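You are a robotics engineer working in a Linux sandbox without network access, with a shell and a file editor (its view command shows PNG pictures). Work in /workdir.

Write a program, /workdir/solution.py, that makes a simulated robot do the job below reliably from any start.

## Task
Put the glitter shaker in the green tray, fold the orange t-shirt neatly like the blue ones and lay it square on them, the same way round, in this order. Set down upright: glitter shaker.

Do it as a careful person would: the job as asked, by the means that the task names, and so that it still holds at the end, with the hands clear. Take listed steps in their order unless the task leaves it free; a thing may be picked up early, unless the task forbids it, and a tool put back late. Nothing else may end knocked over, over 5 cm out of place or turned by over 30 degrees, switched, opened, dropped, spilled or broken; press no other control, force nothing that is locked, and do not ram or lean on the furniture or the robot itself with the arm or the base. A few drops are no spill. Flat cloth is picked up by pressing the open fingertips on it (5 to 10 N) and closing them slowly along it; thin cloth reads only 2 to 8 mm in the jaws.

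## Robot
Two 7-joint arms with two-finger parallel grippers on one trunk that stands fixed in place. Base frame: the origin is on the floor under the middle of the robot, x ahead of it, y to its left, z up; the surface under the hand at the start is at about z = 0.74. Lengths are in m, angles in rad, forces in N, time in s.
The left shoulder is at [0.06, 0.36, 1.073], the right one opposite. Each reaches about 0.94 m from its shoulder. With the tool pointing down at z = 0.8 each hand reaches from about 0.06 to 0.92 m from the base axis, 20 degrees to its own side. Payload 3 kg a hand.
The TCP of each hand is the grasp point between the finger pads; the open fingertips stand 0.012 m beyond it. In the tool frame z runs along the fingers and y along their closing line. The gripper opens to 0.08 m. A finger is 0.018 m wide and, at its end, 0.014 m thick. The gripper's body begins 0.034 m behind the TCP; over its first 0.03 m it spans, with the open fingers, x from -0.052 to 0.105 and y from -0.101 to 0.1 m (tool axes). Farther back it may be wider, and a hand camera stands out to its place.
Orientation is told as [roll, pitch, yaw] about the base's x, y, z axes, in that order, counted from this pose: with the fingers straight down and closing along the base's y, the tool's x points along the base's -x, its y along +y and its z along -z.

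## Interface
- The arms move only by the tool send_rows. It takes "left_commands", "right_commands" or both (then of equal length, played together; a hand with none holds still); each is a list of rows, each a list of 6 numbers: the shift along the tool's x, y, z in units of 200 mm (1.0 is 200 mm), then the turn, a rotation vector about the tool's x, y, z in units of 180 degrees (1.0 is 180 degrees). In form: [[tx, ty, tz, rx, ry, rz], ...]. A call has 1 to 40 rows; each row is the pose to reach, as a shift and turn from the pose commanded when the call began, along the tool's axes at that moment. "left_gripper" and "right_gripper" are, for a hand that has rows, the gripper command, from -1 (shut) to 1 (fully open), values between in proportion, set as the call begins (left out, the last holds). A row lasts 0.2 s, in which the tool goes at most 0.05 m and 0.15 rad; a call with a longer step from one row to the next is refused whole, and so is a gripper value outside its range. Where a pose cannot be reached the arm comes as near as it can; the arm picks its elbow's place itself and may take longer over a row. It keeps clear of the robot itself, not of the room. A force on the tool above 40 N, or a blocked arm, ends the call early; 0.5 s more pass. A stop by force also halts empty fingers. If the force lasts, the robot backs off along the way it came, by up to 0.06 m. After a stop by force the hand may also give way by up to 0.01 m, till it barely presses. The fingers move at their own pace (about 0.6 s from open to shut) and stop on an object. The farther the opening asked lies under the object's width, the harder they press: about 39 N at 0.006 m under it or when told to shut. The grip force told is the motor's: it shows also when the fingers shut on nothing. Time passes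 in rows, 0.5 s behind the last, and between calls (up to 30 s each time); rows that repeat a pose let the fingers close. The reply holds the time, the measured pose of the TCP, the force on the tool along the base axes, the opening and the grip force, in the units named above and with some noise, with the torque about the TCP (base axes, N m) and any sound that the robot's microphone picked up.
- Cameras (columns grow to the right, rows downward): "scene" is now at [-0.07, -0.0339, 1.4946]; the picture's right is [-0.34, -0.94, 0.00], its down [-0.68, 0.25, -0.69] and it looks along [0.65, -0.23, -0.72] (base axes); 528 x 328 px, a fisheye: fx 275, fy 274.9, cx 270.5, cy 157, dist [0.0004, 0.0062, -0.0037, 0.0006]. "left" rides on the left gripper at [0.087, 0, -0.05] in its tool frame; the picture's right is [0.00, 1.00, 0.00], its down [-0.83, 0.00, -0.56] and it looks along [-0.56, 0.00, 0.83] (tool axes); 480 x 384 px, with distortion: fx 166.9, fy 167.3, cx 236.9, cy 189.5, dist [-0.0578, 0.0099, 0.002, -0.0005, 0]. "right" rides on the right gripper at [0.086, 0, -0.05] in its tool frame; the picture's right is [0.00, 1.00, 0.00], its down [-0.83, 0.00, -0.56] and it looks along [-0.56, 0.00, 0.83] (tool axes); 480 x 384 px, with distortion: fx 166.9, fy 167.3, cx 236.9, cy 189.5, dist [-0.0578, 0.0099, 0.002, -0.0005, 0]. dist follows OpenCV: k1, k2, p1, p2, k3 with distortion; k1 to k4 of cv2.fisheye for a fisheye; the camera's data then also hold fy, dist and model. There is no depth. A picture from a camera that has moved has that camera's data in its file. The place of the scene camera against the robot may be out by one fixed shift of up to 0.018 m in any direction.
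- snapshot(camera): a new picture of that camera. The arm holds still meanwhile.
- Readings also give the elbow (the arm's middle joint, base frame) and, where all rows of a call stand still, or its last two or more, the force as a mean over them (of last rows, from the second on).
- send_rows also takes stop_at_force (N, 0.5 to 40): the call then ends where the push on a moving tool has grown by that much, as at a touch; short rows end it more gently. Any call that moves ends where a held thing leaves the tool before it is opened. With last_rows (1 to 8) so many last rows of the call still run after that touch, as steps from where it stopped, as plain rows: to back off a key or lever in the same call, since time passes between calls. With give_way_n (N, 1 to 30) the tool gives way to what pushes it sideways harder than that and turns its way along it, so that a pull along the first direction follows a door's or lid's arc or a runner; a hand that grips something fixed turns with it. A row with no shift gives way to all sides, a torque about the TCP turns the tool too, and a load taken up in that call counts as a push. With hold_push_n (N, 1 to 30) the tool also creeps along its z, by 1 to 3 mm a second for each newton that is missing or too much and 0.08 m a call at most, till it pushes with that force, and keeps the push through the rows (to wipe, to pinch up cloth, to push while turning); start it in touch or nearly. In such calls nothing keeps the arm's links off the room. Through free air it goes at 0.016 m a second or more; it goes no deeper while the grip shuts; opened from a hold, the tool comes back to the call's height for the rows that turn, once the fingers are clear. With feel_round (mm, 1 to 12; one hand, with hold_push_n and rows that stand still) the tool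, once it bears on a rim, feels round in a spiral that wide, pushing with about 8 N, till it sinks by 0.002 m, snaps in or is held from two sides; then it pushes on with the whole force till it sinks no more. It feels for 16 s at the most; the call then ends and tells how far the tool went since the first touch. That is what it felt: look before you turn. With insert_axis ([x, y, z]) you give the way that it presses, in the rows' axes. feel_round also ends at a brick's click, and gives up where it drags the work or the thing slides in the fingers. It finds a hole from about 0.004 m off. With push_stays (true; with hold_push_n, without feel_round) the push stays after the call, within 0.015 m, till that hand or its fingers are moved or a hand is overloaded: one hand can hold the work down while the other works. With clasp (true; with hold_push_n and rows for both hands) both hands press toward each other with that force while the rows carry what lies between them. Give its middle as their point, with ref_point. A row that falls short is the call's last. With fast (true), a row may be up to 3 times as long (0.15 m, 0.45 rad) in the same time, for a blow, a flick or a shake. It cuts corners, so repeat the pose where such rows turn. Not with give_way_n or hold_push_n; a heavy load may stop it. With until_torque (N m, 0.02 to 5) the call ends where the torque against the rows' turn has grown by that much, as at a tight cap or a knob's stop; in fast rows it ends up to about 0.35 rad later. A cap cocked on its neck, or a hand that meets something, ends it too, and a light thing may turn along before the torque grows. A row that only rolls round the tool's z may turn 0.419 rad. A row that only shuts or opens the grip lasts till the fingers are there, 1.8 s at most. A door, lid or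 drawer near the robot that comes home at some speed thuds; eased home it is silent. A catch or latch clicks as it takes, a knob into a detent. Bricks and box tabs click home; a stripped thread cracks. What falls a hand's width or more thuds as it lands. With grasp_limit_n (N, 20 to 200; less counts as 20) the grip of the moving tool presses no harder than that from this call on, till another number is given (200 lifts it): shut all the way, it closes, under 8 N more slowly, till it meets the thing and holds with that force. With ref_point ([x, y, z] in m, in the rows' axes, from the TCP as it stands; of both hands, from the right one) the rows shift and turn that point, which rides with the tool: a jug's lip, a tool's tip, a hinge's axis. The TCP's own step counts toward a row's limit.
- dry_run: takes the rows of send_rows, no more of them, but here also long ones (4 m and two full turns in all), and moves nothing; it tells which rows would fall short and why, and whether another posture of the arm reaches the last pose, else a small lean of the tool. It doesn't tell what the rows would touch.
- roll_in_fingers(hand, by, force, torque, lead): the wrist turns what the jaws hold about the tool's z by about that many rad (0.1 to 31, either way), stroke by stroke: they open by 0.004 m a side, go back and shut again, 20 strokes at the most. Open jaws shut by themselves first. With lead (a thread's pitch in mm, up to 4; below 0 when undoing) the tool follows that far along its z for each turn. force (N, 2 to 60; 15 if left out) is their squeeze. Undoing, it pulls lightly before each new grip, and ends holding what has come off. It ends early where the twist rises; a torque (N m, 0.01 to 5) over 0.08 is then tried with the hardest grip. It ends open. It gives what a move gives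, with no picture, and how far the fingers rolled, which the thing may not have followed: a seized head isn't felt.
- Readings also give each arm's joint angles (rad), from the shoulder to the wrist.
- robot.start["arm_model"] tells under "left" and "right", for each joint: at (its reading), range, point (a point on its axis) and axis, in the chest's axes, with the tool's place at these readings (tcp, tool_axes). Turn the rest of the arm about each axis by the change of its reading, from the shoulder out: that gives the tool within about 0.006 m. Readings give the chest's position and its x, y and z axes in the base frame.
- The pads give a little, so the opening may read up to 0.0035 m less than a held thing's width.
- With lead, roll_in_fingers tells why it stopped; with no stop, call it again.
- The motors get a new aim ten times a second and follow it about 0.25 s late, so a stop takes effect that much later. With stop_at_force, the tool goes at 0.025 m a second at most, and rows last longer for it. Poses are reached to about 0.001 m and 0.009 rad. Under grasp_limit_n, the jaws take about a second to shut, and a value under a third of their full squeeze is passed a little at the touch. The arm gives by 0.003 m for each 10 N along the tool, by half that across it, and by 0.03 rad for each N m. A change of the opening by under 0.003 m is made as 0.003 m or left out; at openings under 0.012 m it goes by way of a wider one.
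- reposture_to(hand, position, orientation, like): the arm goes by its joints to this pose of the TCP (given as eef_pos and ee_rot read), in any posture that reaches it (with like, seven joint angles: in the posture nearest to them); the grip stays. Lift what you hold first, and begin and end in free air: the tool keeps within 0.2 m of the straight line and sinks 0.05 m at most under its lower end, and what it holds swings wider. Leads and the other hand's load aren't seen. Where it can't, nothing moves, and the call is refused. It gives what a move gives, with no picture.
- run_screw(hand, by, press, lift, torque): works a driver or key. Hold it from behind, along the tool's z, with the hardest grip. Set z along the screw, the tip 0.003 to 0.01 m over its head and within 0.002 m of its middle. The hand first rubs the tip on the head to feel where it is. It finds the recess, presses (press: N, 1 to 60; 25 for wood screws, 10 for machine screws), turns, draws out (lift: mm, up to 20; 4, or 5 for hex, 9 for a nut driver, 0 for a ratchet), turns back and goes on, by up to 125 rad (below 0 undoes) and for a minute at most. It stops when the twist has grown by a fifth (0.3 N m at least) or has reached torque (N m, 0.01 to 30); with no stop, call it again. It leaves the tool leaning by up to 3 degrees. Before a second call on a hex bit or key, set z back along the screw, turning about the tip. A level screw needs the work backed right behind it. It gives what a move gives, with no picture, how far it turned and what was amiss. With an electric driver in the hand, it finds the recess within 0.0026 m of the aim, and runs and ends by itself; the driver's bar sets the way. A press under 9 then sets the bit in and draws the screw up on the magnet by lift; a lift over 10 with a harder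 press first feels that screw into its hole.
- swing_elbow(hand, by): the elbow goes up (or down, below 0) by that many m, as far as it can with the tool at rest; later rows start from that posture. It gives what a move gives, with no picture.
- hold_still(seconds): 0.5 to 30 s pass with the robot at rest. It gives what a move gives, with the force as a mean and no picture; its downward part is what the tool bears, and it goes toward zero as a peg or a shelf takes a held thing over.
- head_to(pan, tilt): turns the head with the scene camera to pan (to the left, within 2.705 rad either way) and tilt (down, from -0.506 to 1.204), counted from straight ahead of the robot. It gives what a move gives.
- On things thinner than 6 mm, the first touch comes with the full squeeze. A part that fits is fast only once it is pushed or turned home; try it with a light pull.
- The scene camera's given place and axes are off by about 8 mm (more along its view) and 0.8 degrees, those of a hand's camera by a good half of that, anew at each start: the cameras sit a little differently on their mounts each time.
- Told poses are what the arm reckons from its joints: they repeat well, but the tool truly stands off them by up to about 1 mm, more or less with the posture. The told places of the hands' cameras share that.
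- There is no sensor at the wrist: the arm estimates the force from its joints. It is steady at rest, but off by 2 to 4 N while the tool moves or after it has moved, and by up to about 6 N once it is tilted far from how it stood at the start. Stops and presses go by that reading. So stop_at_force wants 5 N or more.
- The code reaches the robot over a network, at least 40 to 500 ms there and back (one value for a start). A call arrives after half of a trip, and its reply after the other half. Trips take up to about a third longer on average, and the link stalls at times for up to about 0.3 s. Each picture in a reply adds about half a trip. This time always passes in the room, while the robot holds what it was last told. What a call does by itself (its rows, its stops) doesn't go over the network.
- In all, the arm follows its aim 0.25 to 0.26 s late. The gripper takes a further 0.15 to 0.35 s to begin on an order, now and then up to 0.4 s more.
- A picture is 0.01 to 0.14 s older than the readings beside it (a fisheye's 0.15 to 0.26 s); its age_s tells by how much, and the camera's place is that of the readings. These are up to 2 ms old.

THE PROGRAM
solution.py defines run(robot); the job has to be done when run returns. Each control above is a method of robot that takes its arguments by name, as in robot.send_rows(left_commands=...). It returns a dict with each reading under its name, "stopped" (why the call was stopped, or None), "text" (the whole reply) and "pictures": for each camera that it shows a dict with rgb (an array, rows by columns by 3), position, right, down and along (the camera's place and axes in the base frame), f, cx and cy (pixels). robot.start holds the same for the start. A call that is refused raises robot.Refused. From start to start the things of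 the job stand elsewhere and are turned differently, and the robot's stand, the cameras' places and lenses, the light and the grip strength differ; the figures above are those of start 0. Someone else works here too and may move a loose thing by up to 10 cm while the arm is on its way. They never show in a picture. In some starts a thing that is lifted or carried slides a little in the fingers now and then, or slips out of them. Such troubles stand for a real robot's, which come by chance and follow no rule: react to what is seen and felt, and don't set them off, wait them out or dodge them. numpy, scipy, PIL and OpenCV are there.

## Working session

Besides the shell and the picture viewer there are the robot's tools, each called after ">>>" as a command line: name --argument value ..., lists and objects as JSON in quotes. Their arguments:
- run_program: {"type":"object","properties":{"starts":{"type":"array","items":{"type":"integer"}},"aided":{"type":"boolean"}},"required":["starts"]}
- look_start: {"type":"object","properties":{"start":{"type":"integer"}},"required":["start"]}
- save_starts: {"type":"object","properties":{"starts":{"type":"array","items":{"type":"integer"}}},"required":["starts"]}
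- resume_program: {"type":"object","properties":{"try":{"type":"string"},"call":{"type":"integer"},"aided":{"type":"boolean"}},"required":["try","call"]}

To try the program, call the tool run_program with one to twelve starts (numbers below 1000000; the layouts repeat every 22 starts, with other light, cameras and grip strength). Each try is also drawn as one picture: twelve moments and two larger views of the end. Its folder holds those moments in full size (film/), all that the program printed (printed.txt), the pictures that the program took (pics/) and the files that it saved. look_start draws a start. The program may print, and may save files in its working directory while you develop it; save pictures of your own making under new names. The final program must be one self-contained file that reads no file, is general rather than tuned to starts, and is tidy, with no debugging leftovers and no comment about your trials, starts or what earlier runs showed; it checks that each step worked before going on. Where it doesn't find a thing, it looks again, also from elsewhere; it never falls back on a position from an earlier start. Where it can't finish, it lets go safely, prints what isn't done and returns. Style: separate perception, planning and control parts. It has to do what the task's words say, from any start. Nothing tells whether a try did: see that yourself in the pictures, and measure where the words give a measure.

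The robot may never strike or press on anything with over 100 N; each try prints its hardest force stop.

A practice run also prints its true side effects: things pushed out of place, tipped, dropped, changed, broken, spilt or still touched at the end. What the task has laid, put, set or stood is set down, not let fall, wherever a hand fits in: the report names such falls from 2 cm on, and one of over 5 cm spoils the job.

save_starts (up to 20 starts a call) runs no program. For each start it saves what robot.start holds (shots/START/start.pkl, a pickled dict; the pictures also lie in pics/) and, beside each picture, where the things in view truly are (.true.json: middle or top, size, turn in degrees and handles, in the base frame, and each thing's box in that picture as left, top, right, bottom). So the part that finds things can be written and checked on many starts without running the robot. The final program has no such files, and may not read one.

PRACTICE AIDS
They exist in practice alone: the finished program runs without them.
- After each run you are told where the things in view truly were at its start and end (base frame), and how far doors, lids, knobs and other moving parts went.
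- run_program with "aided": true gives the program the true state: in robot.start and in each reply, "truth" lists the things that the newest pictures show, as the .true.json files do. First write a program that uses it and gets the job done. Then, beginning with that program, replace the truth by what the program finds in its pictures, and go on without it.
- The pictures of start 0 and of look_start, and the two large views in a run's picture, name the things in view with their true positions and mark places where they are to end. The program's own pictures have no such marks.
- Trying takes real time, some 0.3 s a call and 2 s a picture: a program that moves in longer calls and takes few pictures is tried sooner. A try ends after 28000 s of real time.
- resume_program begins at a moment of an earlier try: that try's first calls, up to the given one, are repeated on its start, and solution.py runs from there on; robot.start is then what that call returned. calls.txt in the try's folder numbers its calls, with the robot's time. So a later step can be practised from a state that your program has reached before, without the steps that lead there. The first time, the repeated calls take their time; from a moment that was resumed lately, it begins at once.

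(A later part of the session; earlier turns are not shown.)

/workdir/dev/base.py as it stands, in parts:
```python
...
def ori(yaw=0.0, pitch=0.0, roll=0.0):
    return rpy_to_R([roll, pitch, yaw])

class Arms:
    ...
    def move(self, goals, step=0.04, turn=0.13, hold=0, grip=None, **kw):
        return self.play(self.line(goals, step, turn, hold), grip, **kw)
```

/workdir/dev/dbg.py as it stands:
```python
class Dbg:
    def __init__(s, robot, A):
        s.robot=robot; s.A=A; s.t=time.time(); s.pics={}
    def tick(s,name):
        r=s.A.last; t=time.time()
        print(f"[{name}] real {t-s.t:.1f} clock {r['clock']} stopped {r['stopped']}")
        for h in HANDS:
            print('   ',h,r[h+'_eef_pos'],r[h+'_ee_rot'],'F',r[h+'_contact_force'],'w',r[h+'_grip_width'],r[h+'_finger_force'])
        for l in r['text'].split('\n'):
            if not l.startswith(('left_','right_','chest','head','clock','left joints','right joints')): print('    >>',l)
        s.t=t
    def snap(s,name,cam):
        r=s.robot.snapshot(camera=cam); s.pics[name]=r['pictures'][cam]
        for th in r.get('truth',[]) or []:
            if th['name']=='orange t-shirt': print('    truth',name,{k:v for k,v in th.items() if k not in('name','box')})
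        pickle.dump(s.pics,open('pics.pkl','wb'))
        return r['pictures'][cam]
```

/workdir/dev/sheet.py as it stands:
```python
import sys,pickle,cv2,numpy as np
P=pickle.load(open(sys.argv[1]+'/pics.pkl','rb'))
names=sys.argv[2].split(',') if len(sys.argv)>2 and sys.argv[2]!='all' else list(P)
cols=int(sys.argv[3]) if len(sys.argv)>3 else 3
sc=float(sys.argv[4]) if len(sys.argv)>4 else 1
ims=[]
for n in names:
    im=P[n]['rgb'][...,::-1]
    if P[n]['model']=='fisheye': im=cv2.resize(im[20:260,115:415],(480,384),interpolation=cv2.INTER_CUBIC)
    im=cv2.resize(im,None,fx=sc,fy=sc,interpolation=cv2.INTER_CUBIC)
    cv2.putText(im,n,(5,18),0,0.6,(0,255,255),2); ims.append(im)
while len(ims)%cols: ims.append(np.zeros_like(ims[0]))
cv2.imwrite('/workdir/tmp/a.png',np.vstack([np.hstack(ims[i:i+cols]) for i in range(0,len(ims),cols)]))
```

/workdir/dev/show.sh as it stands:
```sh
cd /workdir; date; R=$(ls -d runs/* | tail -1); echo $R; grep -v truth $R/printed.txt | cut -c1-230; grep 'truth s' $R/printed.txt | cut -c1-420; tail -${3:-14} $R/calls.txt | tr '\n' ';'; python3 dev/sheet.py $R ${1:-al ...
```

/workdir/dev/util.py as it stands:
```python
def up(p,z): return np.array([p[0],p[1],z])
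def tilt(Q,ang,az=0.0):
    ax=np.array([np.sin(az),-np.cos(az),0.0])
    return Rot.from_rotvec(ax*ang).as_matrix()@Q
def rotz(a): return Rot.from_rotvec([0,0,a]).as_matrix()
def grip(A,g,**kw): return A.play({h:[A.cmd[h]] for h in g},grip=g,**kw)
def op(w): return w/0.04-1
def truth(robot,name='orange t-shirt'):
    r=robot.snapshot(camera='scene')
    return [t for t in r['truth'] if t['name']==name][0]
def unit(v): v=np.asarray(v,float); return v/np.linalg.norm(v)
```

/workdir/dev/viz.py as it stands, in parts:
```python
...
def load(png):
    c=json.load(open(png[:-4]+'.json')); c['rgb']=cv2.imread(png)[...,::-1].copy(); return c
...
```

View /workdir/tmp/a.png

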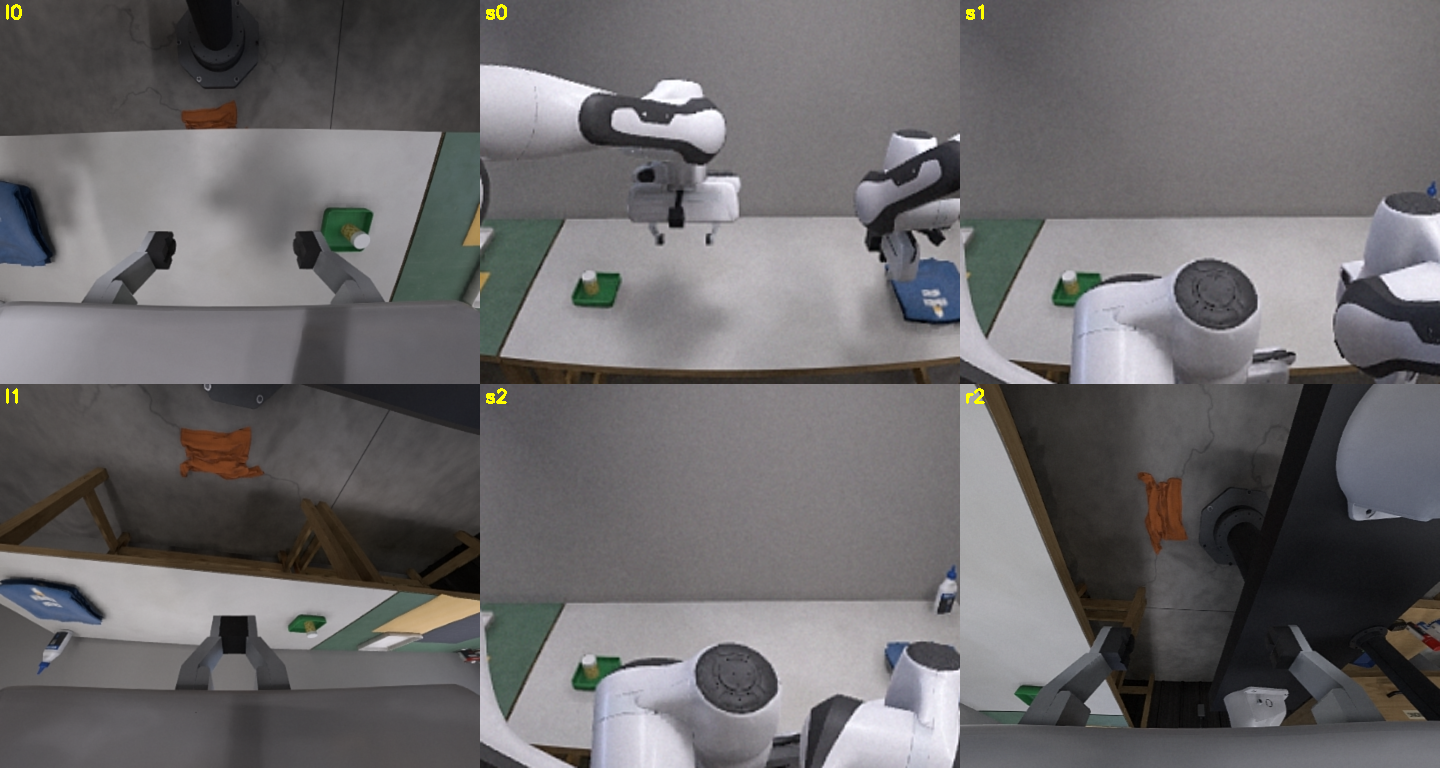

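```bash
cd /workdir; cat > dev/e6.py <<'E'
def run(robot):
    A = Arms(robot); D=Dbg(robot,A)
    QL=ori(-np.pi/2); QR=ori(np.pi/2)
    c=-0.06; s=0.24
    def two(x,z,t=0,s=s): return {'left':([x,c+s,z],tilt(QL,t)),'right':([x,c-s,z],tilt(QR,t))}
    A.move(two(0.68,1.20,0.1),step=0.045)
    A.move(two(0.79,1.16,0.3),step=0.03)
    A.move(two(0.57,0.93,0),step=0.04)
    A.move(two(0.59,0.81,0),step=0.04); D.tick('lay')
    D.snap('s0','scene')
    grip(A,{'right':1}); D.tick('open')
    A.move({'right':([0.59,c-s,0.92],QR),'left':([0.54,0.30,0.88],QL)},step=0.04)
    A.move({'right':([0.66,-0.05,0.98],ori(0.4,0.2))},step=0.048); D.tick('look')
    D.snap('s1','scene'); D.snap('r1','right')
    oc=np.array(truth(robot)['own_corners'])[:,:2]
    hr,hl=oc[0],oc[1]; e=unit(hr-hl); n=np.array([e[1],-e[0]]); a=np.arctan2(-n[1],-n[0])
    print(e,n,a)
    R=hl+0.005*e+0.014*n
    QR=tilt(ori(a),0.25,a)
    A.move({'right':(up(R,0.80),QR)},grip={'right':op(0.04)},step=0.048); D.tick('above')
    A.move({'right':(up(R,0.7545),QR)},step=0.015); D.tick('touch')
    grip(A,{'right':-1}); D.tick('shut')
    D.snap('r2','right')
    A.move({'right':(up(R,0.88),QR)},step=0.04)
    def two(x,z,t=0,dz=0.083): return {'left':([x,0.12,z+dz],tilt(QL,t)),'right':([x,-0.25,z],tilt(ori(np.pi/2),t))}
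    A.move(two(0.68,1.05,0.1),step=0.048)
    A.move(two(0.72,1.21,0.2),step=0.048,hold=2); D.tick('hang')
    D.snap('s3','scene')
    A.move(two(0.90,1.19,0.8),step=0.03); D.tick('far')
    D.snap('s4','scene')
    A.move(two(0.55,0.83,0),step=0.04); D.tick('lay')
    D.snap('s5','scene'); D.snap('l5','left'); D.snap('r5','right')
E
cat dev/base.py dev/dbg.py dev/util.py dev/e6.py > solution.py
```

```text
(no output)
```

>>> resume_program --try "runs/007_start0" --call 23 --aided true

```text
start 0: the program ran to its end; ended at 74 s after 25 calls; force stops 0; side effects: hs tee is still touched; picture: runs/010_start0/film.png
truly, at the start (base frame, m): glitter shaker middle [0.706, -0.282, 0.766], turned 119.0 degrees; green tray top [0.74, 0.353, 0.744], turned -93.0 degrees; orange t-shirt middle [0.704, 0.06, 0.75], its own corners (two of the hem, then the upper outer ends) [[0.644, 0.157, 0.767], [0.622, 0.117, 0.742], [0.71, 0.245, 0.758], [0.664, -0.209, 0.741]], the middle of its top edge [0.67, -0.019, 0.772], 42% lying open; small tray middle [0.74, 0.353, 0.752], turned -93.0 degrees
truly, at the end (base frame, m): glitter shaker middle [0.746, 0.376, 0.77], turned 120.0 degrees; green tray top [0.741, 0.361, 0.744], turned -91.0 degrees; orange t-shirt middle [0.452, 0.098, 0.808], its own corners (two of the hem, then the upper outer ends) [[0.664, 0.052, 0.742], [0.518, 0.09, 0.778], [0.347, 0.119, 1.066], [0.585, 0.061, 0.743]], the middle of its top edge [0.358, 0.14, 0.795], 26% lying open; folded blue t-shirt middle [0.719, -0.49, 0.771], turned -92.0 degrees; folded blue t-shirt middle [0.728, -0.501, 0.75], turned -95.0 degrees
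.7195, 0.1213, 1.2936] [0.201, -0.004, -1.573] F [-0.1, 1.2, -1.3] w 0.0023 39.0
    right [0.8036, -0.3088, 1.1817] [-0.052, -0.026, 1.828] F [0.0, 0.1, 2.3] w 0.0 30.3
    >> right hand out of reach, approached as far as the arm can: row 4 (row 4: the arm is stretched; short by 0.029 m and 0.017 rad)
    truth s3 {'centre': [0.718, 0.105, 0.98], 'corners': [[0.683, 0.186, 1.085], [0.655, 0.075, 0.798], [0.762, 0.022, 0.808], [0.802, 0.111, 0.894]], 'top_z': 1.301, 'own_corners': [[0.677, 0.049, 0.742], [0.802, 0.101, 0.894], [0.719, 0.121, 1.296], [0.675, 0.082, 0.776]], 'lies_open': 0.1, 'neck': [0.693, 0.169, 1.028]}
[far] real 9.3 clock 69.5 stopped None
    left [0.7966, 0.1216, 1.285] [0.461, 0.002, -1.573] F [-0.6, 0.6, -0.4] w 0.0023 39.1
    right [0.866, -0.291, 1.1631] [-0.283, -0.03, 1.824] F [0.3, -0.6, 1.5] w 0.0 30.3
    >> right hand out of reach, approached as far as the arm can: row 3 (row 3: the arm is stretched; short by 0.01 m and 0.017 rad)
    truth s4 {'centre': [0.812, 0.1, 0.971], 'corners': [[0.782, 0.189, 1.075], [0.755, 0.081, 0.785], [0.852, 0.011, 0.804], [0.903, 0.113, 0.892]], 'top_z': 1.291, 'own_corners': [[0.779, 0.047, 0.742], [0.904, 0.103, 0.892], [0.795, 0.12, 1.288], [0.778, 0.081, 0.765]], 'lies_open': 0.1, 'neck': [0.787, 0.171, 1.018]}
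[lay] real 16.2 clock 73.4 stopped None
    left [0.3461, 0.1204, 1.0638] [-0.337, -0.005, -1.566] F [-0.1, -0.8, -2.0] w 0.0023 39.2
    right [0.3983, -0.409, 1.0236] [0.515, -0.03, 1.825] F [-1.3, -1.0, -0.2] w 0.0 30.2
    truth s5 {'centre': [0.452, 0.098, 0.808], 'corners': [[0.326, 0.154, 0.845], [0.334, 0.093, 0.984], [0.606, -0.005, 0.742], [0.67, 0.066, 0.752]], 'top_z': 1.069, 'own_corners': [[0.664, 0.052, 0.742], [0.518, 0.09, 0.778], [0.347, 0.119, 1.066], [0.585, 0.061, 0.743]], 'lies_open': 0.26, 'neck': [0.358, 0.139, 0.795]}
    truth l5 {'centre': [0.452, 0.098, 0.808], 'corners': [[0.322, 0.15, 0.844], [0.334, 0.092, 0.984], [0.606, -0.005, 0.742], [0.67, 0.066, 0.752]], 'top_z': 1.069, 'own_corners': [[0.664, 0.052, 0.742], [0.518, 0.09, 0.778], [0.347, 0.12, 1.065], [0.585, 0.061, 0.743]], 'lies_open': 0.26, 'neck': [0.355, 0.137, 0.794]}
    truth r5 {'centre': [0.452, 0.098, 0.808], 'corners': [[0.325, 0.153, 0.844], [0.334, 0.093, 0.984], [0.606, -0.005, 0.742], [0.67, 0.066, 0.752]], 'top_z': 1.069, 'own_corners': [[0.664, 0.052, 0.742], [0.518, 0.09, 0.778], [0.347, 0.119, 1.066], [0.585, 0.061, 0.743]], 'lies_open': 0.26, 'neck': [0.357, 0.138, 0.795]}
```

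```bash
bash /workdir/dev/show.sh | cut -c1-330
```

```text
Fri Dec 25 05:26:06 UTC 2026
runs/010_start0
[lay] real 29.4 clock 47.7 stopped None
    left [0.5902, 0.1787, 0.8102] [0.003, -0.002, -1.567] F [-0.4, -0.2, 0.0] w 0.0023 38.9
    right [0.5896, -0.2997, 0.8099] [0.0, -0.002, 1.569] F [-1.0, -0.6, 1.4] w 0.0046 38.5
[open] real 7.1 clock 49.2 stopped None
    left [0.5901, 0.1791, 0.81] [0.002, -0.002, -1.565] F [-0.3, 0.0, -0.3] w 0.0023 38.7
    right [0.5893, -0.2998, 0.8094] [-0.002, 0.0, 1.569] F [-0.5, -1.0, 1.0] w 0.08 0.1
[look] real 20.8 clock 54.8 stopped None
    left [0.5406, 0.2984, 0.8801] [0.002, -0.002, -1.565] F [-0.2, -0.8, -0.5] w 0.0023 39.1
    right [0.6602, -0.0509, 0.9805] [0.004, 0.201, 0.396] F [0.1, -1.2, 0.5] w 0.08 0.0
[-0.47270718 -0.88121956] [-0.88121956  0.47270718] -0.4923603425689327
[above] real 14.8 clock 56.9 stopped None
    left [0.5406, 0.2986, 0.88] [0.002, -0.002, -1.565] F [0.0, -0.1, -0.5] w 0.0023 39.1
    right [0.7622, 0.0595, 0.8525] [-0.04, -0.119, -0.231] F [0.0, -1.4, 1.5] w 0.0401 0.2
    >> right hand out of reach, approached as far as the arm can: row 6 (row 6: the arm is stretched; short by 0.013 m and 0.035 rad)
[touch] real 6.2 clock 58.4 stopped None
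    left [0.5406, 0.2985, 0.8801] [0.002, -0.002, -1.565] F [0.0, -0.3, -0.2] w 0.0023 38.9
    right [0.7565, 0.0596, 0.8075] [-0.039, -0.121, -0.228] F [1.2, 0.4, 0.9] w 0.0401 0.0
[shut] real 4.8 clock 59.6 stopped None
    left [0.5406, 0.2985, 0.8801] [0.002, -0.002, -1.565] F [0.0, -0.2, -0.1] w 0.0023 39.2
    right [0.7565, 0.0596, 0.8075] [-0.039, -0.121, -0.228] F [1.1, 0.4, 0.9] w 0.0 30.0
[hang] real 35.1 clock 67.9 stopped None
    left [0.7195, 0.1213, 1.2936] [0.201, -0.004, -1.573] F [-0.1, 1.2, -1.3] w 0.0023 39.0
    right [0.8036, -0.3088, 1.1817] [-0.052, -0.026, 1.828] F [0.0, 0.1, 2.3] w 0.0 30.3
    >> right hand out of reach, approached as far as the arm can: row 4 (row 4: the arm is stretched; short by 0.029 m and 0.017 rad)
[far] real 9.3 clock 69.5 stopped None
    left [0.7966, 0.1216, 1.285] [0.461, 0.002, -1.573] F [-0.6, 0.6, -0.4] w 0.0023 39.1
    right [0.866, -0.291, 1.1631] [-0.283, -0.03, 1.824] F [0.3, -0.6, 1.5] w 0.0 30.3
    >> right hand out of reach, approached as far as the arm can: row 3 (row 3: the arm is stretched; short by 0.01 m and 0.017 rad)
[lay] real 16.2 clock 73.4 stopped None
    left [0.3461, 0.1204, 1.0638] [-0.337, -0.005, -1.566] F [-0.1, -0.8, -2.0] w 0.0023 39.2
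    right [0.3983, -0.409, 1.0236] [0.515, -0.03, 1.825] F [-1.3, -1.0, -0.2] w 0.0 30.2
    truth s0 {'centre': [0.608, -0.082, 0.755], 'corners': [[0.59, 0.186, 0.799], [0.547, -0.288, 0.763], [0.738, -0.27, 0.747], [0.782, 0.076, 0.746]], 'top_z': 0.817, 'own_corners': [[0.737, -0.261, 0.742], [0.782, 0.076, 0.746], [0.59, 0.178, 0.812], [0.589, -0.307, 0.8]], 'lies_open': 0.52, 'neck': [0.536, -0.091, 0.751]}
    truth s1 {'centre': [0.586, 0.038, 0.759], 'corners': [[0.54, 0.306, 0.869], [0.493, -0.14, 0.747], [0.661, -0.203, 0.75], [0.822, 0.105, 0.745]], 'top_z': 0.887, 'own_corners': [[0.66, -0.197, 0.742], [0.822, 0.105, 0.745], [0.541, 0.298, 0.882], [0.574, -0.182, 0.748]], 'lies_open': 0.58, 'neck': [0.5, 0.062, 0.755]}
    truth s3 {'centre': [0.718, 0.105, 0.98], 'corners': [[0.683, 0.186, 1.085], [0.655, 0.075, 0.798], [0.762, 0.022, 0.808], [0.802, 0.111, 0.894]], 'top_z': 1.301, 'own_corners': [[0.677, 0.049, 0.742], [0.802, 0.101, 0.894], [0.719, 0.121, 1.296], [0.675, 0.082, 0.776]], 'lies_open': 0.1, 'neck': [0.693, 0.169, 1.028]}
    truth s4 {'centre': [0.812, 0.1, 0.971], 'corners': [[0.782, 0.189, 1.075], [0.755, 0.081, 0.785], [0.852, 0.011, 0.804], [0.903, 0.113, 0.892]], 'top_z': 1.291, 'own_corners': [[0.779, 0.047, 0.742], [0.904, 0.103, 0.892], [0.795, 0.12, 1.288], [0.778, 0.081, 0.765]], 'lies_open': 0.1, 'neck': [0.787, 0.171, 1.018]}
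    truth s5 {'centre': [0.452, 0.098, 0.808], 'corners': [[0.326, 0.154, 0.845], [0.334, 0.093, 0.984], [0.606, -0.005, 0.742], [0.67, 0.066, 0.752]], 'top_z': 1.069, 'own_corners': [[0.664, 0.052, 0.742], [0.518, 0.09, 0.778], [0.347, 0.119, 1.066], [0.585, 0.061, 0.743]], 'lies_open': 0.26, 'neck': [0.358, 0.139, 0.795]}
35 56.9 s send_rows;36 58.4 s send_rows;37 59.6 s send_rows;38 59.6 s snapshot;39 60.9 s send_rows;40 65.6 s send_rows;41 67.9 s send_rows;42 68.0 s snapshot;43 69.5 s send_rows;44 69.6 s snapshot;45 73.4 s send_rows;46 73.4 s snapshot;47 73.5 s snapshot;48 73.6 s snapshot;
```

View /workdir/tmp/a.png

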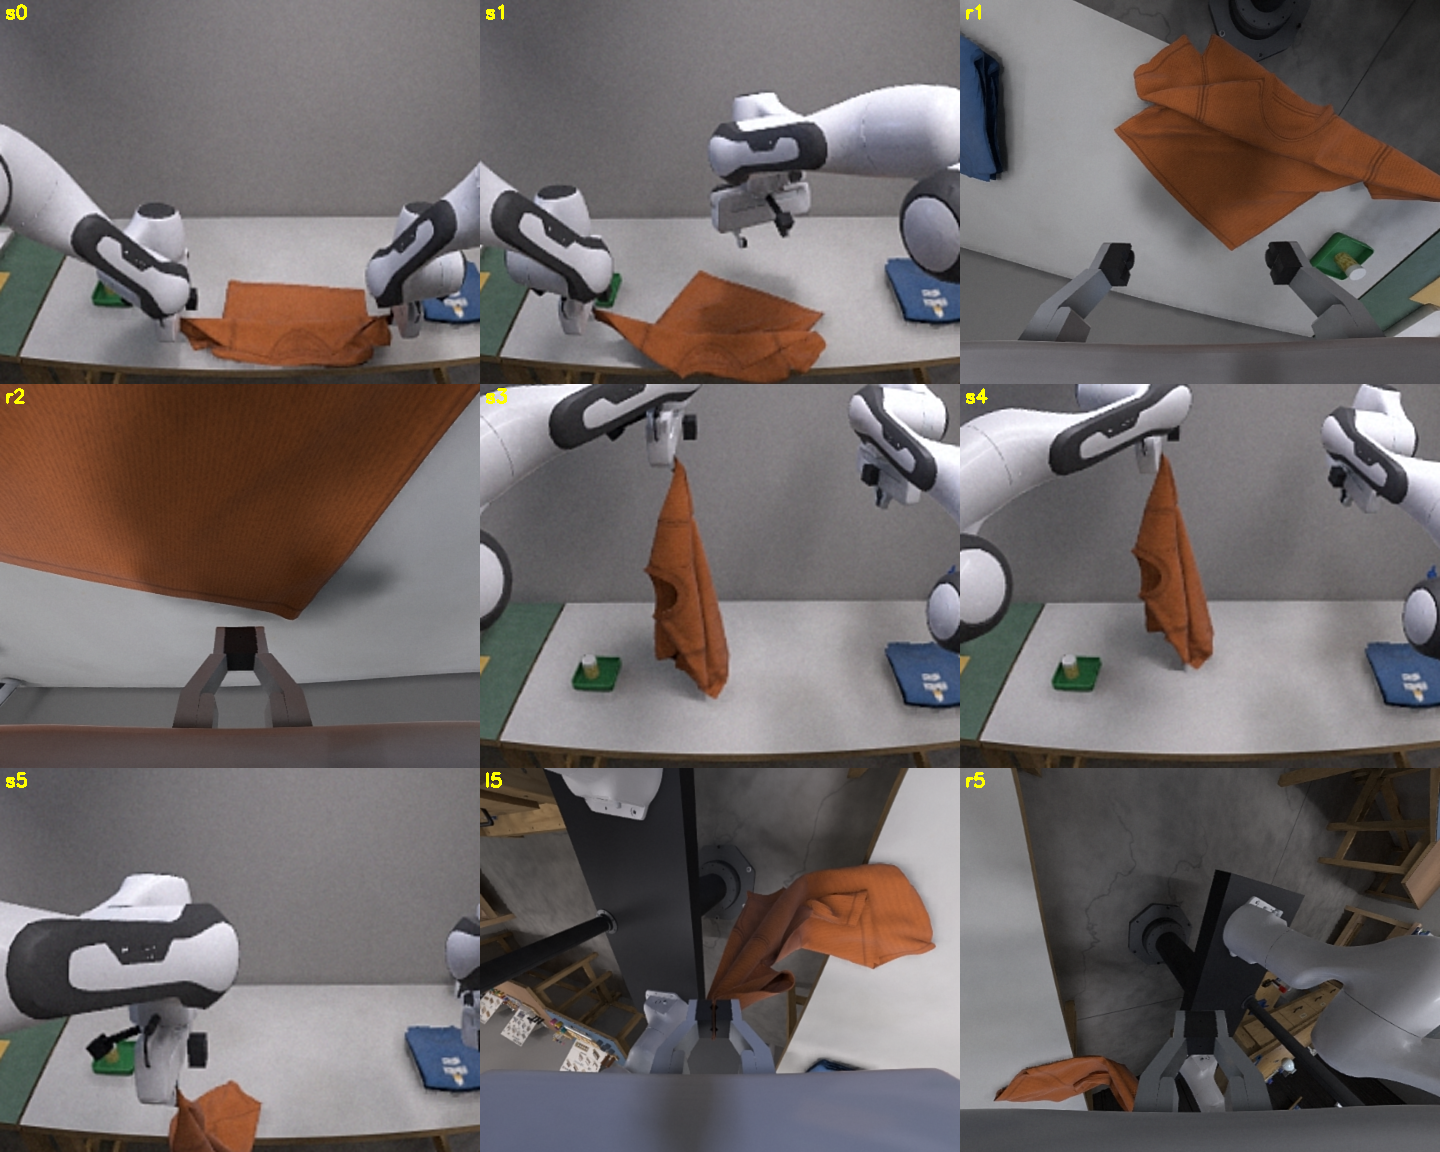

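```bash
cd /workdir; ls; ls dev runs; cat dev/base.py; cat dev/util.py; cat dev/dbg.py
```

```text
dev
pics
runs
shots
solution.py
start0
tmp
dev:
base.py
cam.py
dbg.py
e1.py
e2.py
e3.py
e4.py
e5.py
e6.py
kin.py
sheet.py
show.sh
util.py
viz.py

runs:
002_start1
004_start0
005_start0
006_start0
007_start0
008_start0
009_start0
010_start0
import numpy as np, cv2, pickle, time
from scipy.spatial.transform import Rotation as Rot

R0 = np.diag([-1.0, 1.0, -1.0])
HANDS = ("left", "right")

def rpy_to_R(rpy):
    return Rot.from_euler("xyz", rpy).as_matrix() @ R0

def R_to_rpy(R):
    return Rot.from_matrix(R @ R0.T).as_euler("xyz")

def ori(yaw=0.0, pitch=0.0, roll=0.0):
    return rpy_to_R([roll, pitch, yaw])

class Arms:
    def __init__(self, robot):
        self.robot = robot
        self.last = robot.start
        self.cmd = {h: self.measured(h) for h in HANDS}
        self.log = []

    def measured(self, h):
        return np.array(self.last[h + "_eef_pos"], float), rpy_to_R(self.last[h + "_ee_rot"])

    def rows(self, h, poses):
        p0, Q0 = self.cmd[h]
        out = []
        for p, Q in poses:
            t = Q0.T @ (np.asarray(p) - p0) / 0.2
            r = Rot.from_matrix(Q0.T @ Q).as_rotvec() / np.pi
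            out.append([float(v) for v in (*t, *r)])
        return out

    def play(self, paths, grip=None, **kw):
        n = max(len(p) for p in paths.values())
        paths = {h: list(p) + [p[-1]] * (n - len(p)) for h, p in paths.items()}
        for i in range(0, n, 40):
            args = dict(kw)
            for h, p in paths.items():
                args[h + "_commands"] = self.rows(h, p[i:i + 40])
                if grip and h in grip:
                    args[h + "_gripper"] = float(grip[h])
            self.last = self.robot.send_rows(**args)
            for h, p in paths.items():
                self.cmd[h] = (np.array(p[i:i + 40][-1][0], float), p[i:i + 40][-1][1])
            if self.last["stopped"] or "hold_push_n" in kw:
                for h in paths:
                    self.cmd[h] = self.measured(h)
            if self.last["stopped"]:
                break
        return self.last

    def line(self, goals, step=0.04, turn=0.13, hold=0):
        n = 1
        for h, (p, Q) in goals.items():
            p0, Q0 = self.cmd[h]
            n = max(n, int(np.ceil(np.linalg.norm(np.asarray(p) - p0) / step)),
                    int(np.ceil(Rot.from_matrix(Q0.T @ Q).magnitude() / turn)))
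        paths = {}
        for h, (p, Q) in goals.items():
            p0, Q0 = self.cmd[h]
            rv = Rot.from_matrix(Q0.T @ Q).as_rotvec()
            paths[h] = [(p0 + (np.asarray(p) - p0) * s, Q0 @ Rot.from_rotvec(rv * s).as_matrix())
                        for s in list(np.arange(1, n + 1) / n) + [1.0] * hold]
        return paths

    def move(self, goals, step=0.04, turn=0.13, hold=0, grip=None, **kw):
        return self.play(self.line(goals, step, turn, hold), grip, **kw)
def up(p,z): return np.array([p[0],p[1],z])
def tilt(Q,ang,az=0.0):
    ax=np.array([np.sin(az),-np.cos(az),0.0])
    return Rot.from_rotvec(ax*ang).as_matrix()@Q
def rotz(a): return Rot.from_rotvec([0,0,a]).as_matrix()
def grip(A,g,**kw): return A.play({h:[A.cmd[h]] for h in g},grip=g,**kw)
def op(w): return w/0.04-1
def truth(robot,name='orange t-shirt'):
    r=robot.snapshot(camera='scene')
    return [t for t in r['truth'] if t['name']==name][0]
def unit(v): v=np.asarray(v,float); return v/np.linalg.norm(v)
class Dbg:
    def __init__(s, robot, A):
        s.robot=robot; s.A=A; s.t=time.time(); s.pics={}
    def tick(s,name):
        r=s.A.last; t=time.time()
        print(f"[{name}] real {t-s.t:.1f} clock {r['clock']} stopped {r['stopped']}")
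        for h in HANDS:
            print('   ',h,r[h+'_eef_pos'],r[h+'_ee_rot'],'F',r[h+'_contact_force'],'w',r[h+'_grip_width'],r[h+'_finger_force'])
        for l in r['text'].split('\n'):
            if not l.startswith(('left_','right_','chest','head','clock','left joints','right joints')): print('    >>',l)
        s.t=t
    def snap(s,name,cam):
        r=s.robot.snapshot(camera=cam); s.pics[name]=r['pictures'][cam]
        for th in r.get('truth',[]) or []:
            if th['name']=='orange t-shirt': print('    truth',name,{k:v for k,v in th.items() if k not in('name','box')})
        pickle.dump(s.pics,open('pics.pkl','wb'))
        return r['pictures'][cam]
```

```bash
cd /workdir; cat dev/e3.py; cat dev/e6.py; cat dev/cam.py; cat dev/viz.py; cat dev/kin.py; cat dev/show.sh; cat dev/sheet.py
```

```text
def up(p,z): return np.array([p[0],p[1],z])
def tilt(Q,ang,az=0.0):
    ax=np.array([np.sin(az),-np.cos(az),0.0])
    return Rot.from_rotvec(ax*ang).as_matrix()@Q
def run(robot):
    A = Arms(robot); D=Dbg(robot,A)
    robot.head_to(pan=0.0,tilt=0.6)
    S=[0.706,-0.282]; M=[0.55,-0.02]; T=[0.745,0.37]
    Q=ori(0); Q2=ori(0)
    A.move({'right':(up(S,0.87),Q),'left':([0.45,0.4,1.0],Q)},step=0.048)
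    A.move({'right':(up(S,0.772),Q)})
    A.play({'right':[A.cmd['right']]},grip={'right':-1},grasp_limit_n=20); D.tick('grab')
    A.move({'right':(up(S,0.86),Q)},step=0.048)
    A.move({'right':(up(M,0.86),Q)},step=0.048)
    A.move({'right':(up(M,0.7725),Q)},step=0.03); D.tick('down')
    A.play({'right':[A.cmd['right']]},grip={'right':1},grasp_limit_n=200)
    A.move({'right':(up(M,0.87),Q)},step=0.048)
    A.move({'right':([0.55,-0.35,0.95],ori(np.pi/2))},step=0.048)
    A.move({'left':(up(M,0.87),Q)},step=0.048)
    A.move({'left':(up(M,0.772),Q)})
    A.play({'left':[A.cmd['left']]},grip={'left':-1},grasp_limit_n=20); D.tick('grab')
    A.move({'left':(up(M,0.87),Q)},step=0.048)
    A.move({'left':(up(T,0.87),Q)},step=0.048)
    A.move({'left':(up(T,0.7765),Q)},step=0.03); D.tick('down')
    A.play({'left':[A.cmd['left']]},grip={'left':0.35},grasp_limit_n=200)
    A.move({'left':(up(T,0.87),Q)},step=0.048)
    QL=ori(-np.pi/2); QR=ori(np.pi/2)
    L=np.array([0.712,0.243,0.0]); R=np.array([0.678,-0.200,0.0])
    A.move({'left':(up(L,0.85),QL),'right':(up(R,0.85),QR)},grip={'left':0.0,'right':0.3}); D.tick('above')
    D.snap('l0','left')
    A.move({'left':(up(L,0.7535),QL),'right':(up(R,0.7535),QR)},step=0.02); D.tick('touch')
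    A.play({h:[A.cmd[h]] for h in HANDS},grip={'left':-1,'right':-1}); D.tick('shut')
    A.move({'left':(up(L,0.85),QL),'right':(up(R,0.85),QR)},step=0.03); D.tick('lift')
    c=-0.02; s=0.24
    def two(x,z,t=0,s=s): return {'left':([x,c+s,z],tilt(QL,t)),'right':([x,c-s,z],tilt(QR,t))}
    A.move(two(0.70,1.22,0.2),step=0.045); D.tick('lift2')
    A.move(two(0.87,1.17,0.7),step=0.03,hold=2); D.tick('far')
    D.snap('s4','scene')
    A.move(two(0.85,1.11,0.7),step=0.03)
    A.move(two(0.53,0.84,0),step=0.04); D.tick('lay')
    D.snap('s5','scene'); D.snap('l5','left')
    A.move(two(0.45,0.81,0),step=0.04); D.tick('lay2')
    D.snap('s6','scene'); D.snap('l6','left')
    A.move(two(0.50,0.80,0),step=0.04)
    A.move(two(0.60,0.765,0),step=0.04); D.tick('back')
    D.snap('s7','scene'); D.snap('l7','left')
    A.play({h:[A.cmd[h]] for h in HANDS},grip={'left':0,'right':0}); D.tick('open')
    A.move(two(0.60,0.85,0),step=0.04)
    A.move({'left':([0.62,0.1,1.05],ori(0,0.3)),'right':([0.5,-0.4,1.05],QR)},step=0.048,grip={'left':1,'right':1}); D.tick('look')
    D.snap('l8','left'); D.snap('s8','scene')
def run(robot):
    A = Arms(robot); D=Dbg(robot,A)
    QL=ori(-np.pi/2); QR=ori(np.pi/2)
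    c=-0.06; s=0.24
    def two(x,z,t=0,s=s): return {'left':([x,c+s,z],tilt(QL,t)),'right':([x,c-s,z],tilt(QR,t))}
    A.move(two(0.68,1.20,0.1),step=0.045)
    A.move(two(0.79,1.16,0.3),step=0.03)
    A.move(two(0.57,0.93,0),step=0.04)
    A.move(two(0.59,0.81,0),step=0.04); D.tick('lay')
    D.snap('s0','scene')
    grip(A,{'right':1}); D.tick('open')
    A.move({'right':([0.59,c-s,0.92],QR),'left':([0.54,0.30,0.88],QL)},step=0.04)
    A.move({'right':([0.66,-0.05,0.98],ori(0.4,0.2))},step=0.048); D.tick('look')
    D.snap('s1','scene'); D.snap('r1','right')
    oc=np.array(truth(robot)['own_corners'])[:,:2]
    hr,hl=oc[0],oc[1]; e=unit(hr-hl); n=np.array([e[1],-e[0]]); a=np.arctan2(-n[1],-n[0])
    print(e,n,a)
    R=hl+0.005*e+0.014*n
    QR=tilt(ori(a),0.25,a)
    A.move({'right':(up(R,0.80),QR)},grip={'right':op(0.04)},step=0.048); D.tick('above')
    A.move({'right':(up(R,0.7545),QR)},step=0.015); D.tick('touch')
    grip(A,{'right':-1}); D.tick('shut')
    D.snap('r2','right')
    A.move({'right':(up(R,0.88),QR)},step=0.04)
    def two(x,z,t=0,dz=0.083): return {'left':([x,0.12,z+dz],tilt(QL,t)),'right':([x,-0.25,z],tilt(ori(np.pi/2),t))}
    A.move(two(0.68,1.05,0.1),step=0.048)
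    A.move(two(0.72,1.21,0.2),step=0.048,hold=2); D.tick('hang')
    D.snap('s3','scene')
    A.move(two(0.90,1.19,0.8),step=0.03); D.tick('far')
    D.snap('s4','scene')
    A.move(two(0.55,0.83,0),step=0.04); D.tick('lay')
    D.snap('s5','scene'); D.snap('l5','left'); D.snap('r5','right')
def project(cam, pts):
    d = np.asarray(pts, float) - np.asarray(cam["position"], float)
    x, y, z = (d @ np.asarray(cam[k], float) for k in ("right", "down", "along"))
    k = np.asarray(cam["dist"], float)
    if cam["model"] == "fisheye":
        r = np.hypot(x, y) + 1e-12
        t = np.arctan2(r, z)
        s = t * (1 + k[0] * t**2 + k[1] * t**4 + k[2] * t**6 + k[3] * t**8) / r
        a, b = x * s, y * s
        ok = t < 1.4
    else:
        zz = np.maximum(z, 1e-6)
        x, y = np.clip(x / zz, -9, 9), np.clip(y / zz, -9, 9)
        r2 = x * x + y * y
        s = 1 + k[0] * r2 + k[1] * r2**2 + k[4] * r2**3
        a = x * s + 2 * k[2] * x * y + k[3] * (r2 + 2 * x * x)
        b = y * s + k[2] * (r2 + 2 * y * y) + 2 * k[3] * x * y
        ok = (z > 1e-3) & (r2 < 6)
    u = np.where(ok, cam["cx"] + cam["f"] * a, -1e4)
    v = np.where(ok, cam["cy"] + cam["fy"] * b, -1e4)
    return np.stack([u, v], -1)

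def rays(cam, uv):
    uv = np.asarray(uv, float).reshape(-1, 1, 2)
    K = np.array([[cam["f"], 0, cam["cx"]], [0, cam["fy"], cam["cy"]], [0, 0, 1.0]])
    k = np.asarray(cam["dist"], float)
    if cam["model"] == "fisheye":
        n = cv2.fisheye.undistortPoints(uv, K, k)
    else:
        n = cv2.undistortPointsIter(uv, K, k, None, None, (3, 40, 1e-8))
    n = n.reshape(-1, 2)
    return n[:, :1] * np.asarray(cam["right"]) + n[:, 1:] * np.asarray(cam["down"]) + np.asarray(cam["along"])

def on_plane(cam, uv, z):
    d = rays(cam, uv); p = np.asarray(cam["position"], float)
    return p + d * ((z - p[2]) / d[:, 2])[:, None]

def ortho(cam, z, xr, yr, res, interp=cv2.INTER_CUBIC):
    xs = np.arange(xr[1], xr[0], -res); ys = np.arange(yr[1], yr[0], -res)
    X, Y = np.meshgrid(xs, ys, indexing="ij")
    uv = project(cam, np.stack([X, Y, np.full_like(X, z)], -1)).astype(np.float32)
    return cv2.remap(cam["rgb"], uv[..., 0], uv[..., 1], interp)
import numpy as np, cv2, json, pickle, glob, os, sys
exec(open('/workdir/dev/cam.py').read())
def load(png):
    c=json.load(open(png[:-4]+'.json')); c['rgb']=cv2.imread(png)[...,::-1].copy(); return c
def grid(im,xr,yr,res,step=0.05):
    im=np.ascontiguousarray(im)
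    for x in np.arange(np.ceil(xr[0]/step)*step,xr[1],step):
        r=int(round((xr[1]-x)/res)); cv2.putText(im,'%.2f'%x,(0,r+4),0,0.4,(255,255,0),1)
        for y in np.arange(np.ceil(yr[0]/step)*step,yr[1],step):
            c=int(round((yr[1]-y)/res)); cv2.drawMarker(im,(c,r),(0,255,255),cv2.MARKER_CROSS,5)
    for y in np.arange(np.ceil(yr[0]/step)*step,yr[1],step):
        c=int(round((yr[1]-y)/res)); cv2.putText(im,'%.2f'%y,(c-16,12),0,0.4,(255,255,0),1)
    return im
def og(cam,z,xr,yr,res,step=0.05): return grid(ortho(cam,z,xr,yr,res),xr,yr,res,step)
def save(n,im): cv2.imwrite(n,np.ascontiguousarray(im[...,::-1]))
import numpy as np, pickle
from scipy.spatial.transform import Rotation as Rot
from scipy.optimize import least_squares
R0 = np.diag([-1.0, 1.0, -1.0])
class Kin:
    def __init__(s, start, h):
        m=start['arm_model'][h]
        s.at=np.array(m['at']); s.rng=np.array(m['range']); s.pt=np.array(m['point']); s.ax=np.array(m['axis'])
        s.ax/=np.linalg.norm(s.ax,axis=1)[:,None]
        s.tcp=np.array(m['tcp']); s.Q=np.array(m['tool_axes']).T
        s.ch=np.array(start['chest position'])
    def fk(s,q,all=False):
        R=np.eye(3); t=np.zeros(3); pts=[]
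        for i in range(7):
            pts.append(R@s.pt[i]+t+s.ch)
            Ri=Rot.from_rotvec(s.ax[i]*(q[i]-s.at[i])).as_matrix()
            t=t+R@(s.pt[i]-Ri@s.pt[i]); R=R@Ri
        if all: return R@s.tcp+t+s.ch, R@s.Q, pts
        return R@s.tcp+t+s.ch, R@s.Q
    def ik(s,p,Q,q0=None):
        q0=s.at if q0 is None else q0
        def f(q):
            a,B=s.fk(q)
            return np.r_[(a-p)*10, Rot.from_matrix(B@Q.T).as_rotvec()*3,(q-q0)*0.003]
        r=least_squares(f,np.clip(q0,s.rng[:,0]+1e-3,s.rng[:,1]-1e-3),bounds=(s.rng[:,0],s.rng[:,1]))
        a,B=s.fk(r.x)
        return r.x, np.linalg.norm(a-p), Rot.from_matrix(B@Q.T).magnitude()
cd /workdir; date; R=$(ls -d runs/* | tail -1); echo $R; grep -v truth $R/printed.txt | cut -c1-230; grep 'truth s' $R/printed.txt | cut -c1-420; tail -${3:-14} $R/calls.txt | tr '\n' ';'; python3 dev/sheet.py $R ${1:-all} ${2:-3}
import sys,pickle,cv2,numpy as np
P=pickle.load(open(sys.argv[1]+'/pics.pkl','rb'))
names=sys.argv[2].split(',') if len(sys.argv)>2 and sys.argv[2]!='all' else list(P)
cols=int(sys.argv[3]) if len(sys.argv)>3 else 3
sc=float(sys.argv[4]) if len(sys.argv)>4 else 1
ims=[]
for n in names:
    im=P[n]['rgb'][...,::-1]
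    if P[n]['model']=='fisheye': im=cv2.resize(im[20:260,115:415],(480,384),interpolation=cv2.INTER_CUBIC)
    im=cv2.resize(im,None,fx=sc,fy=sc,interpolation=cv2.INTER_CUBIC)
    cv2.putText(im,n,(5,18),0,0.6,(0,255,255),2); ims.append(im)
while len(ims)%cols: ims.append(np.zeros_like(ims[0]))
cv2.imwrite('/workdir/tmp/a.png',np.vstack([np.hstack(ims[i:i+cols]) for i in range(0,len(ims),cols)]))
```

View /workdir/start0/pics/000_scene.png

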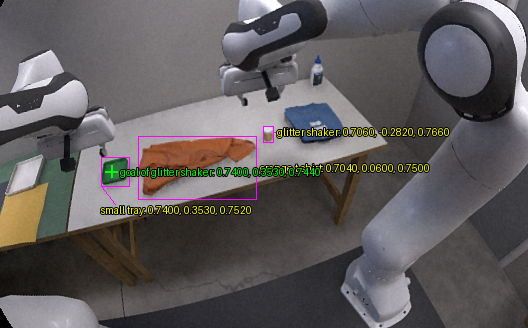

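```bash
cd /workdir; cat start0/pics/000_scene.true.json 2>/dev/null | head -c 3000; ls shots/0 shots/0/pics; python3 -c "
import json
d=json.load(open('shots/0/pics/000_scene.true.json'))
for t in (d if isinstance(d,list) else d.get('things',d)): print(t)
"; ls runs/007_start0 runs/007_start0/film; cat runs/007_start0/calls.txt
```

```text
shots/0:
pics
start.pkl

shots/0/pics:
000_left.json
000_left.png
000_left.true.json
000_right.json
000_right.png
000_right.true.json
000_scene.json
000_scene.png
000_scene.true.json
{'name': 'glitter shaker', 'centre': [0.706, -0.282, 0.766], 'size': [0.038, 0.038, 0.052], 'yaw': 119.0, 'tilt': 0, 'foot_top_z': [0.74, 0.792], 'box': [263, 126, 273, 142]}
{'name': 'green tray', 'top': [0.74, 0.353, 0.744], 'size': [0.1, 0.1], 'yaw': -93.0}
{'name': 'orange t-shirt', 'centre': [0.704, 0.06, 0.75], 'corners': [[0.812, 0.22, 0.765], [0.581, 0.225, 0.758], [0.644, -0.203, 0.759], [0.721, -0.195, 0.748]], 'top_z': 0.784, 'own_corners': [[0.644, 0.157, 0.767], [0.622, 0.117, 0.742], [0.71, 0.245, 0.758], [0.664, -0.209, 0.741]], 'lies_open': 0.42, 'neck': [0.67, -0.019, 0.772], 'box': [138, 136, 256, 199]}
{'name': 'small tray', 'centre': [0.74, 0.353, 0.752], 'size': [0.11, 0.11, 0.025], 'yaw': -93.0, 'tilt': 0, 'foot_top_z': [0.74, 0.765], 'box': [101, 157, 129, 186]}
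runs/007_start0:
calls.txt
film
film.png
pics
pics.pkl
printed.txt
solution.py

runs/007_start0/film:
00_0s.png
01_7s.png
02_20s.png
03_25s.png
04_30s.png
05_36s.png
06_45s.png
07_49s.png
08_50s.png
09_53s.png
10_59s.png
11_59s.png
1 1.5 s head_to
2 3.3 s send_rows
3 4.5 s send_rows
4 7.2 s send_rows
5 8.3 s send_rows
6 10.3 s send_rows
7 11.5 s send_rows
8 12.9 s send_rows
9 14.1 s send_rows
10 17.2 s send_rows
11 19.8 s send_rows
12 21.0 s send_rows
13 23.8 s send_rows
14 24.9 s send_rows
15 27.5 s send_rows
16 29.1 s send_rows
17 30.2 s send_rows
18 31.2 s send_rows
19 34.4 s send_rows
20 34.5 s snapshot
21 36.1 s send_rows
22 38.6 s send_rows
23 40.2 s send_rows
24 42.5 s send_rows
25 44.7 s send_rows
26 44.8 s snapshot
27 46.1 s send_rows
28 48.9 s send_rows
29 49.0 s snapshot
30 49.1 s snapshot
31 50.3 s send_rows
32 50.4 s snapshot
33 50.5 s snapshot
34 51.5 s send_rows
35 52.7 s send_rows
36 52.8 s snapshot
37 52.9 s snapshot
38 54.1 s send_rows
39 55.2 s send_rows
40 58.4 s send_rows
41 58.5 s snapshot
42 58.6 s snapshot
```

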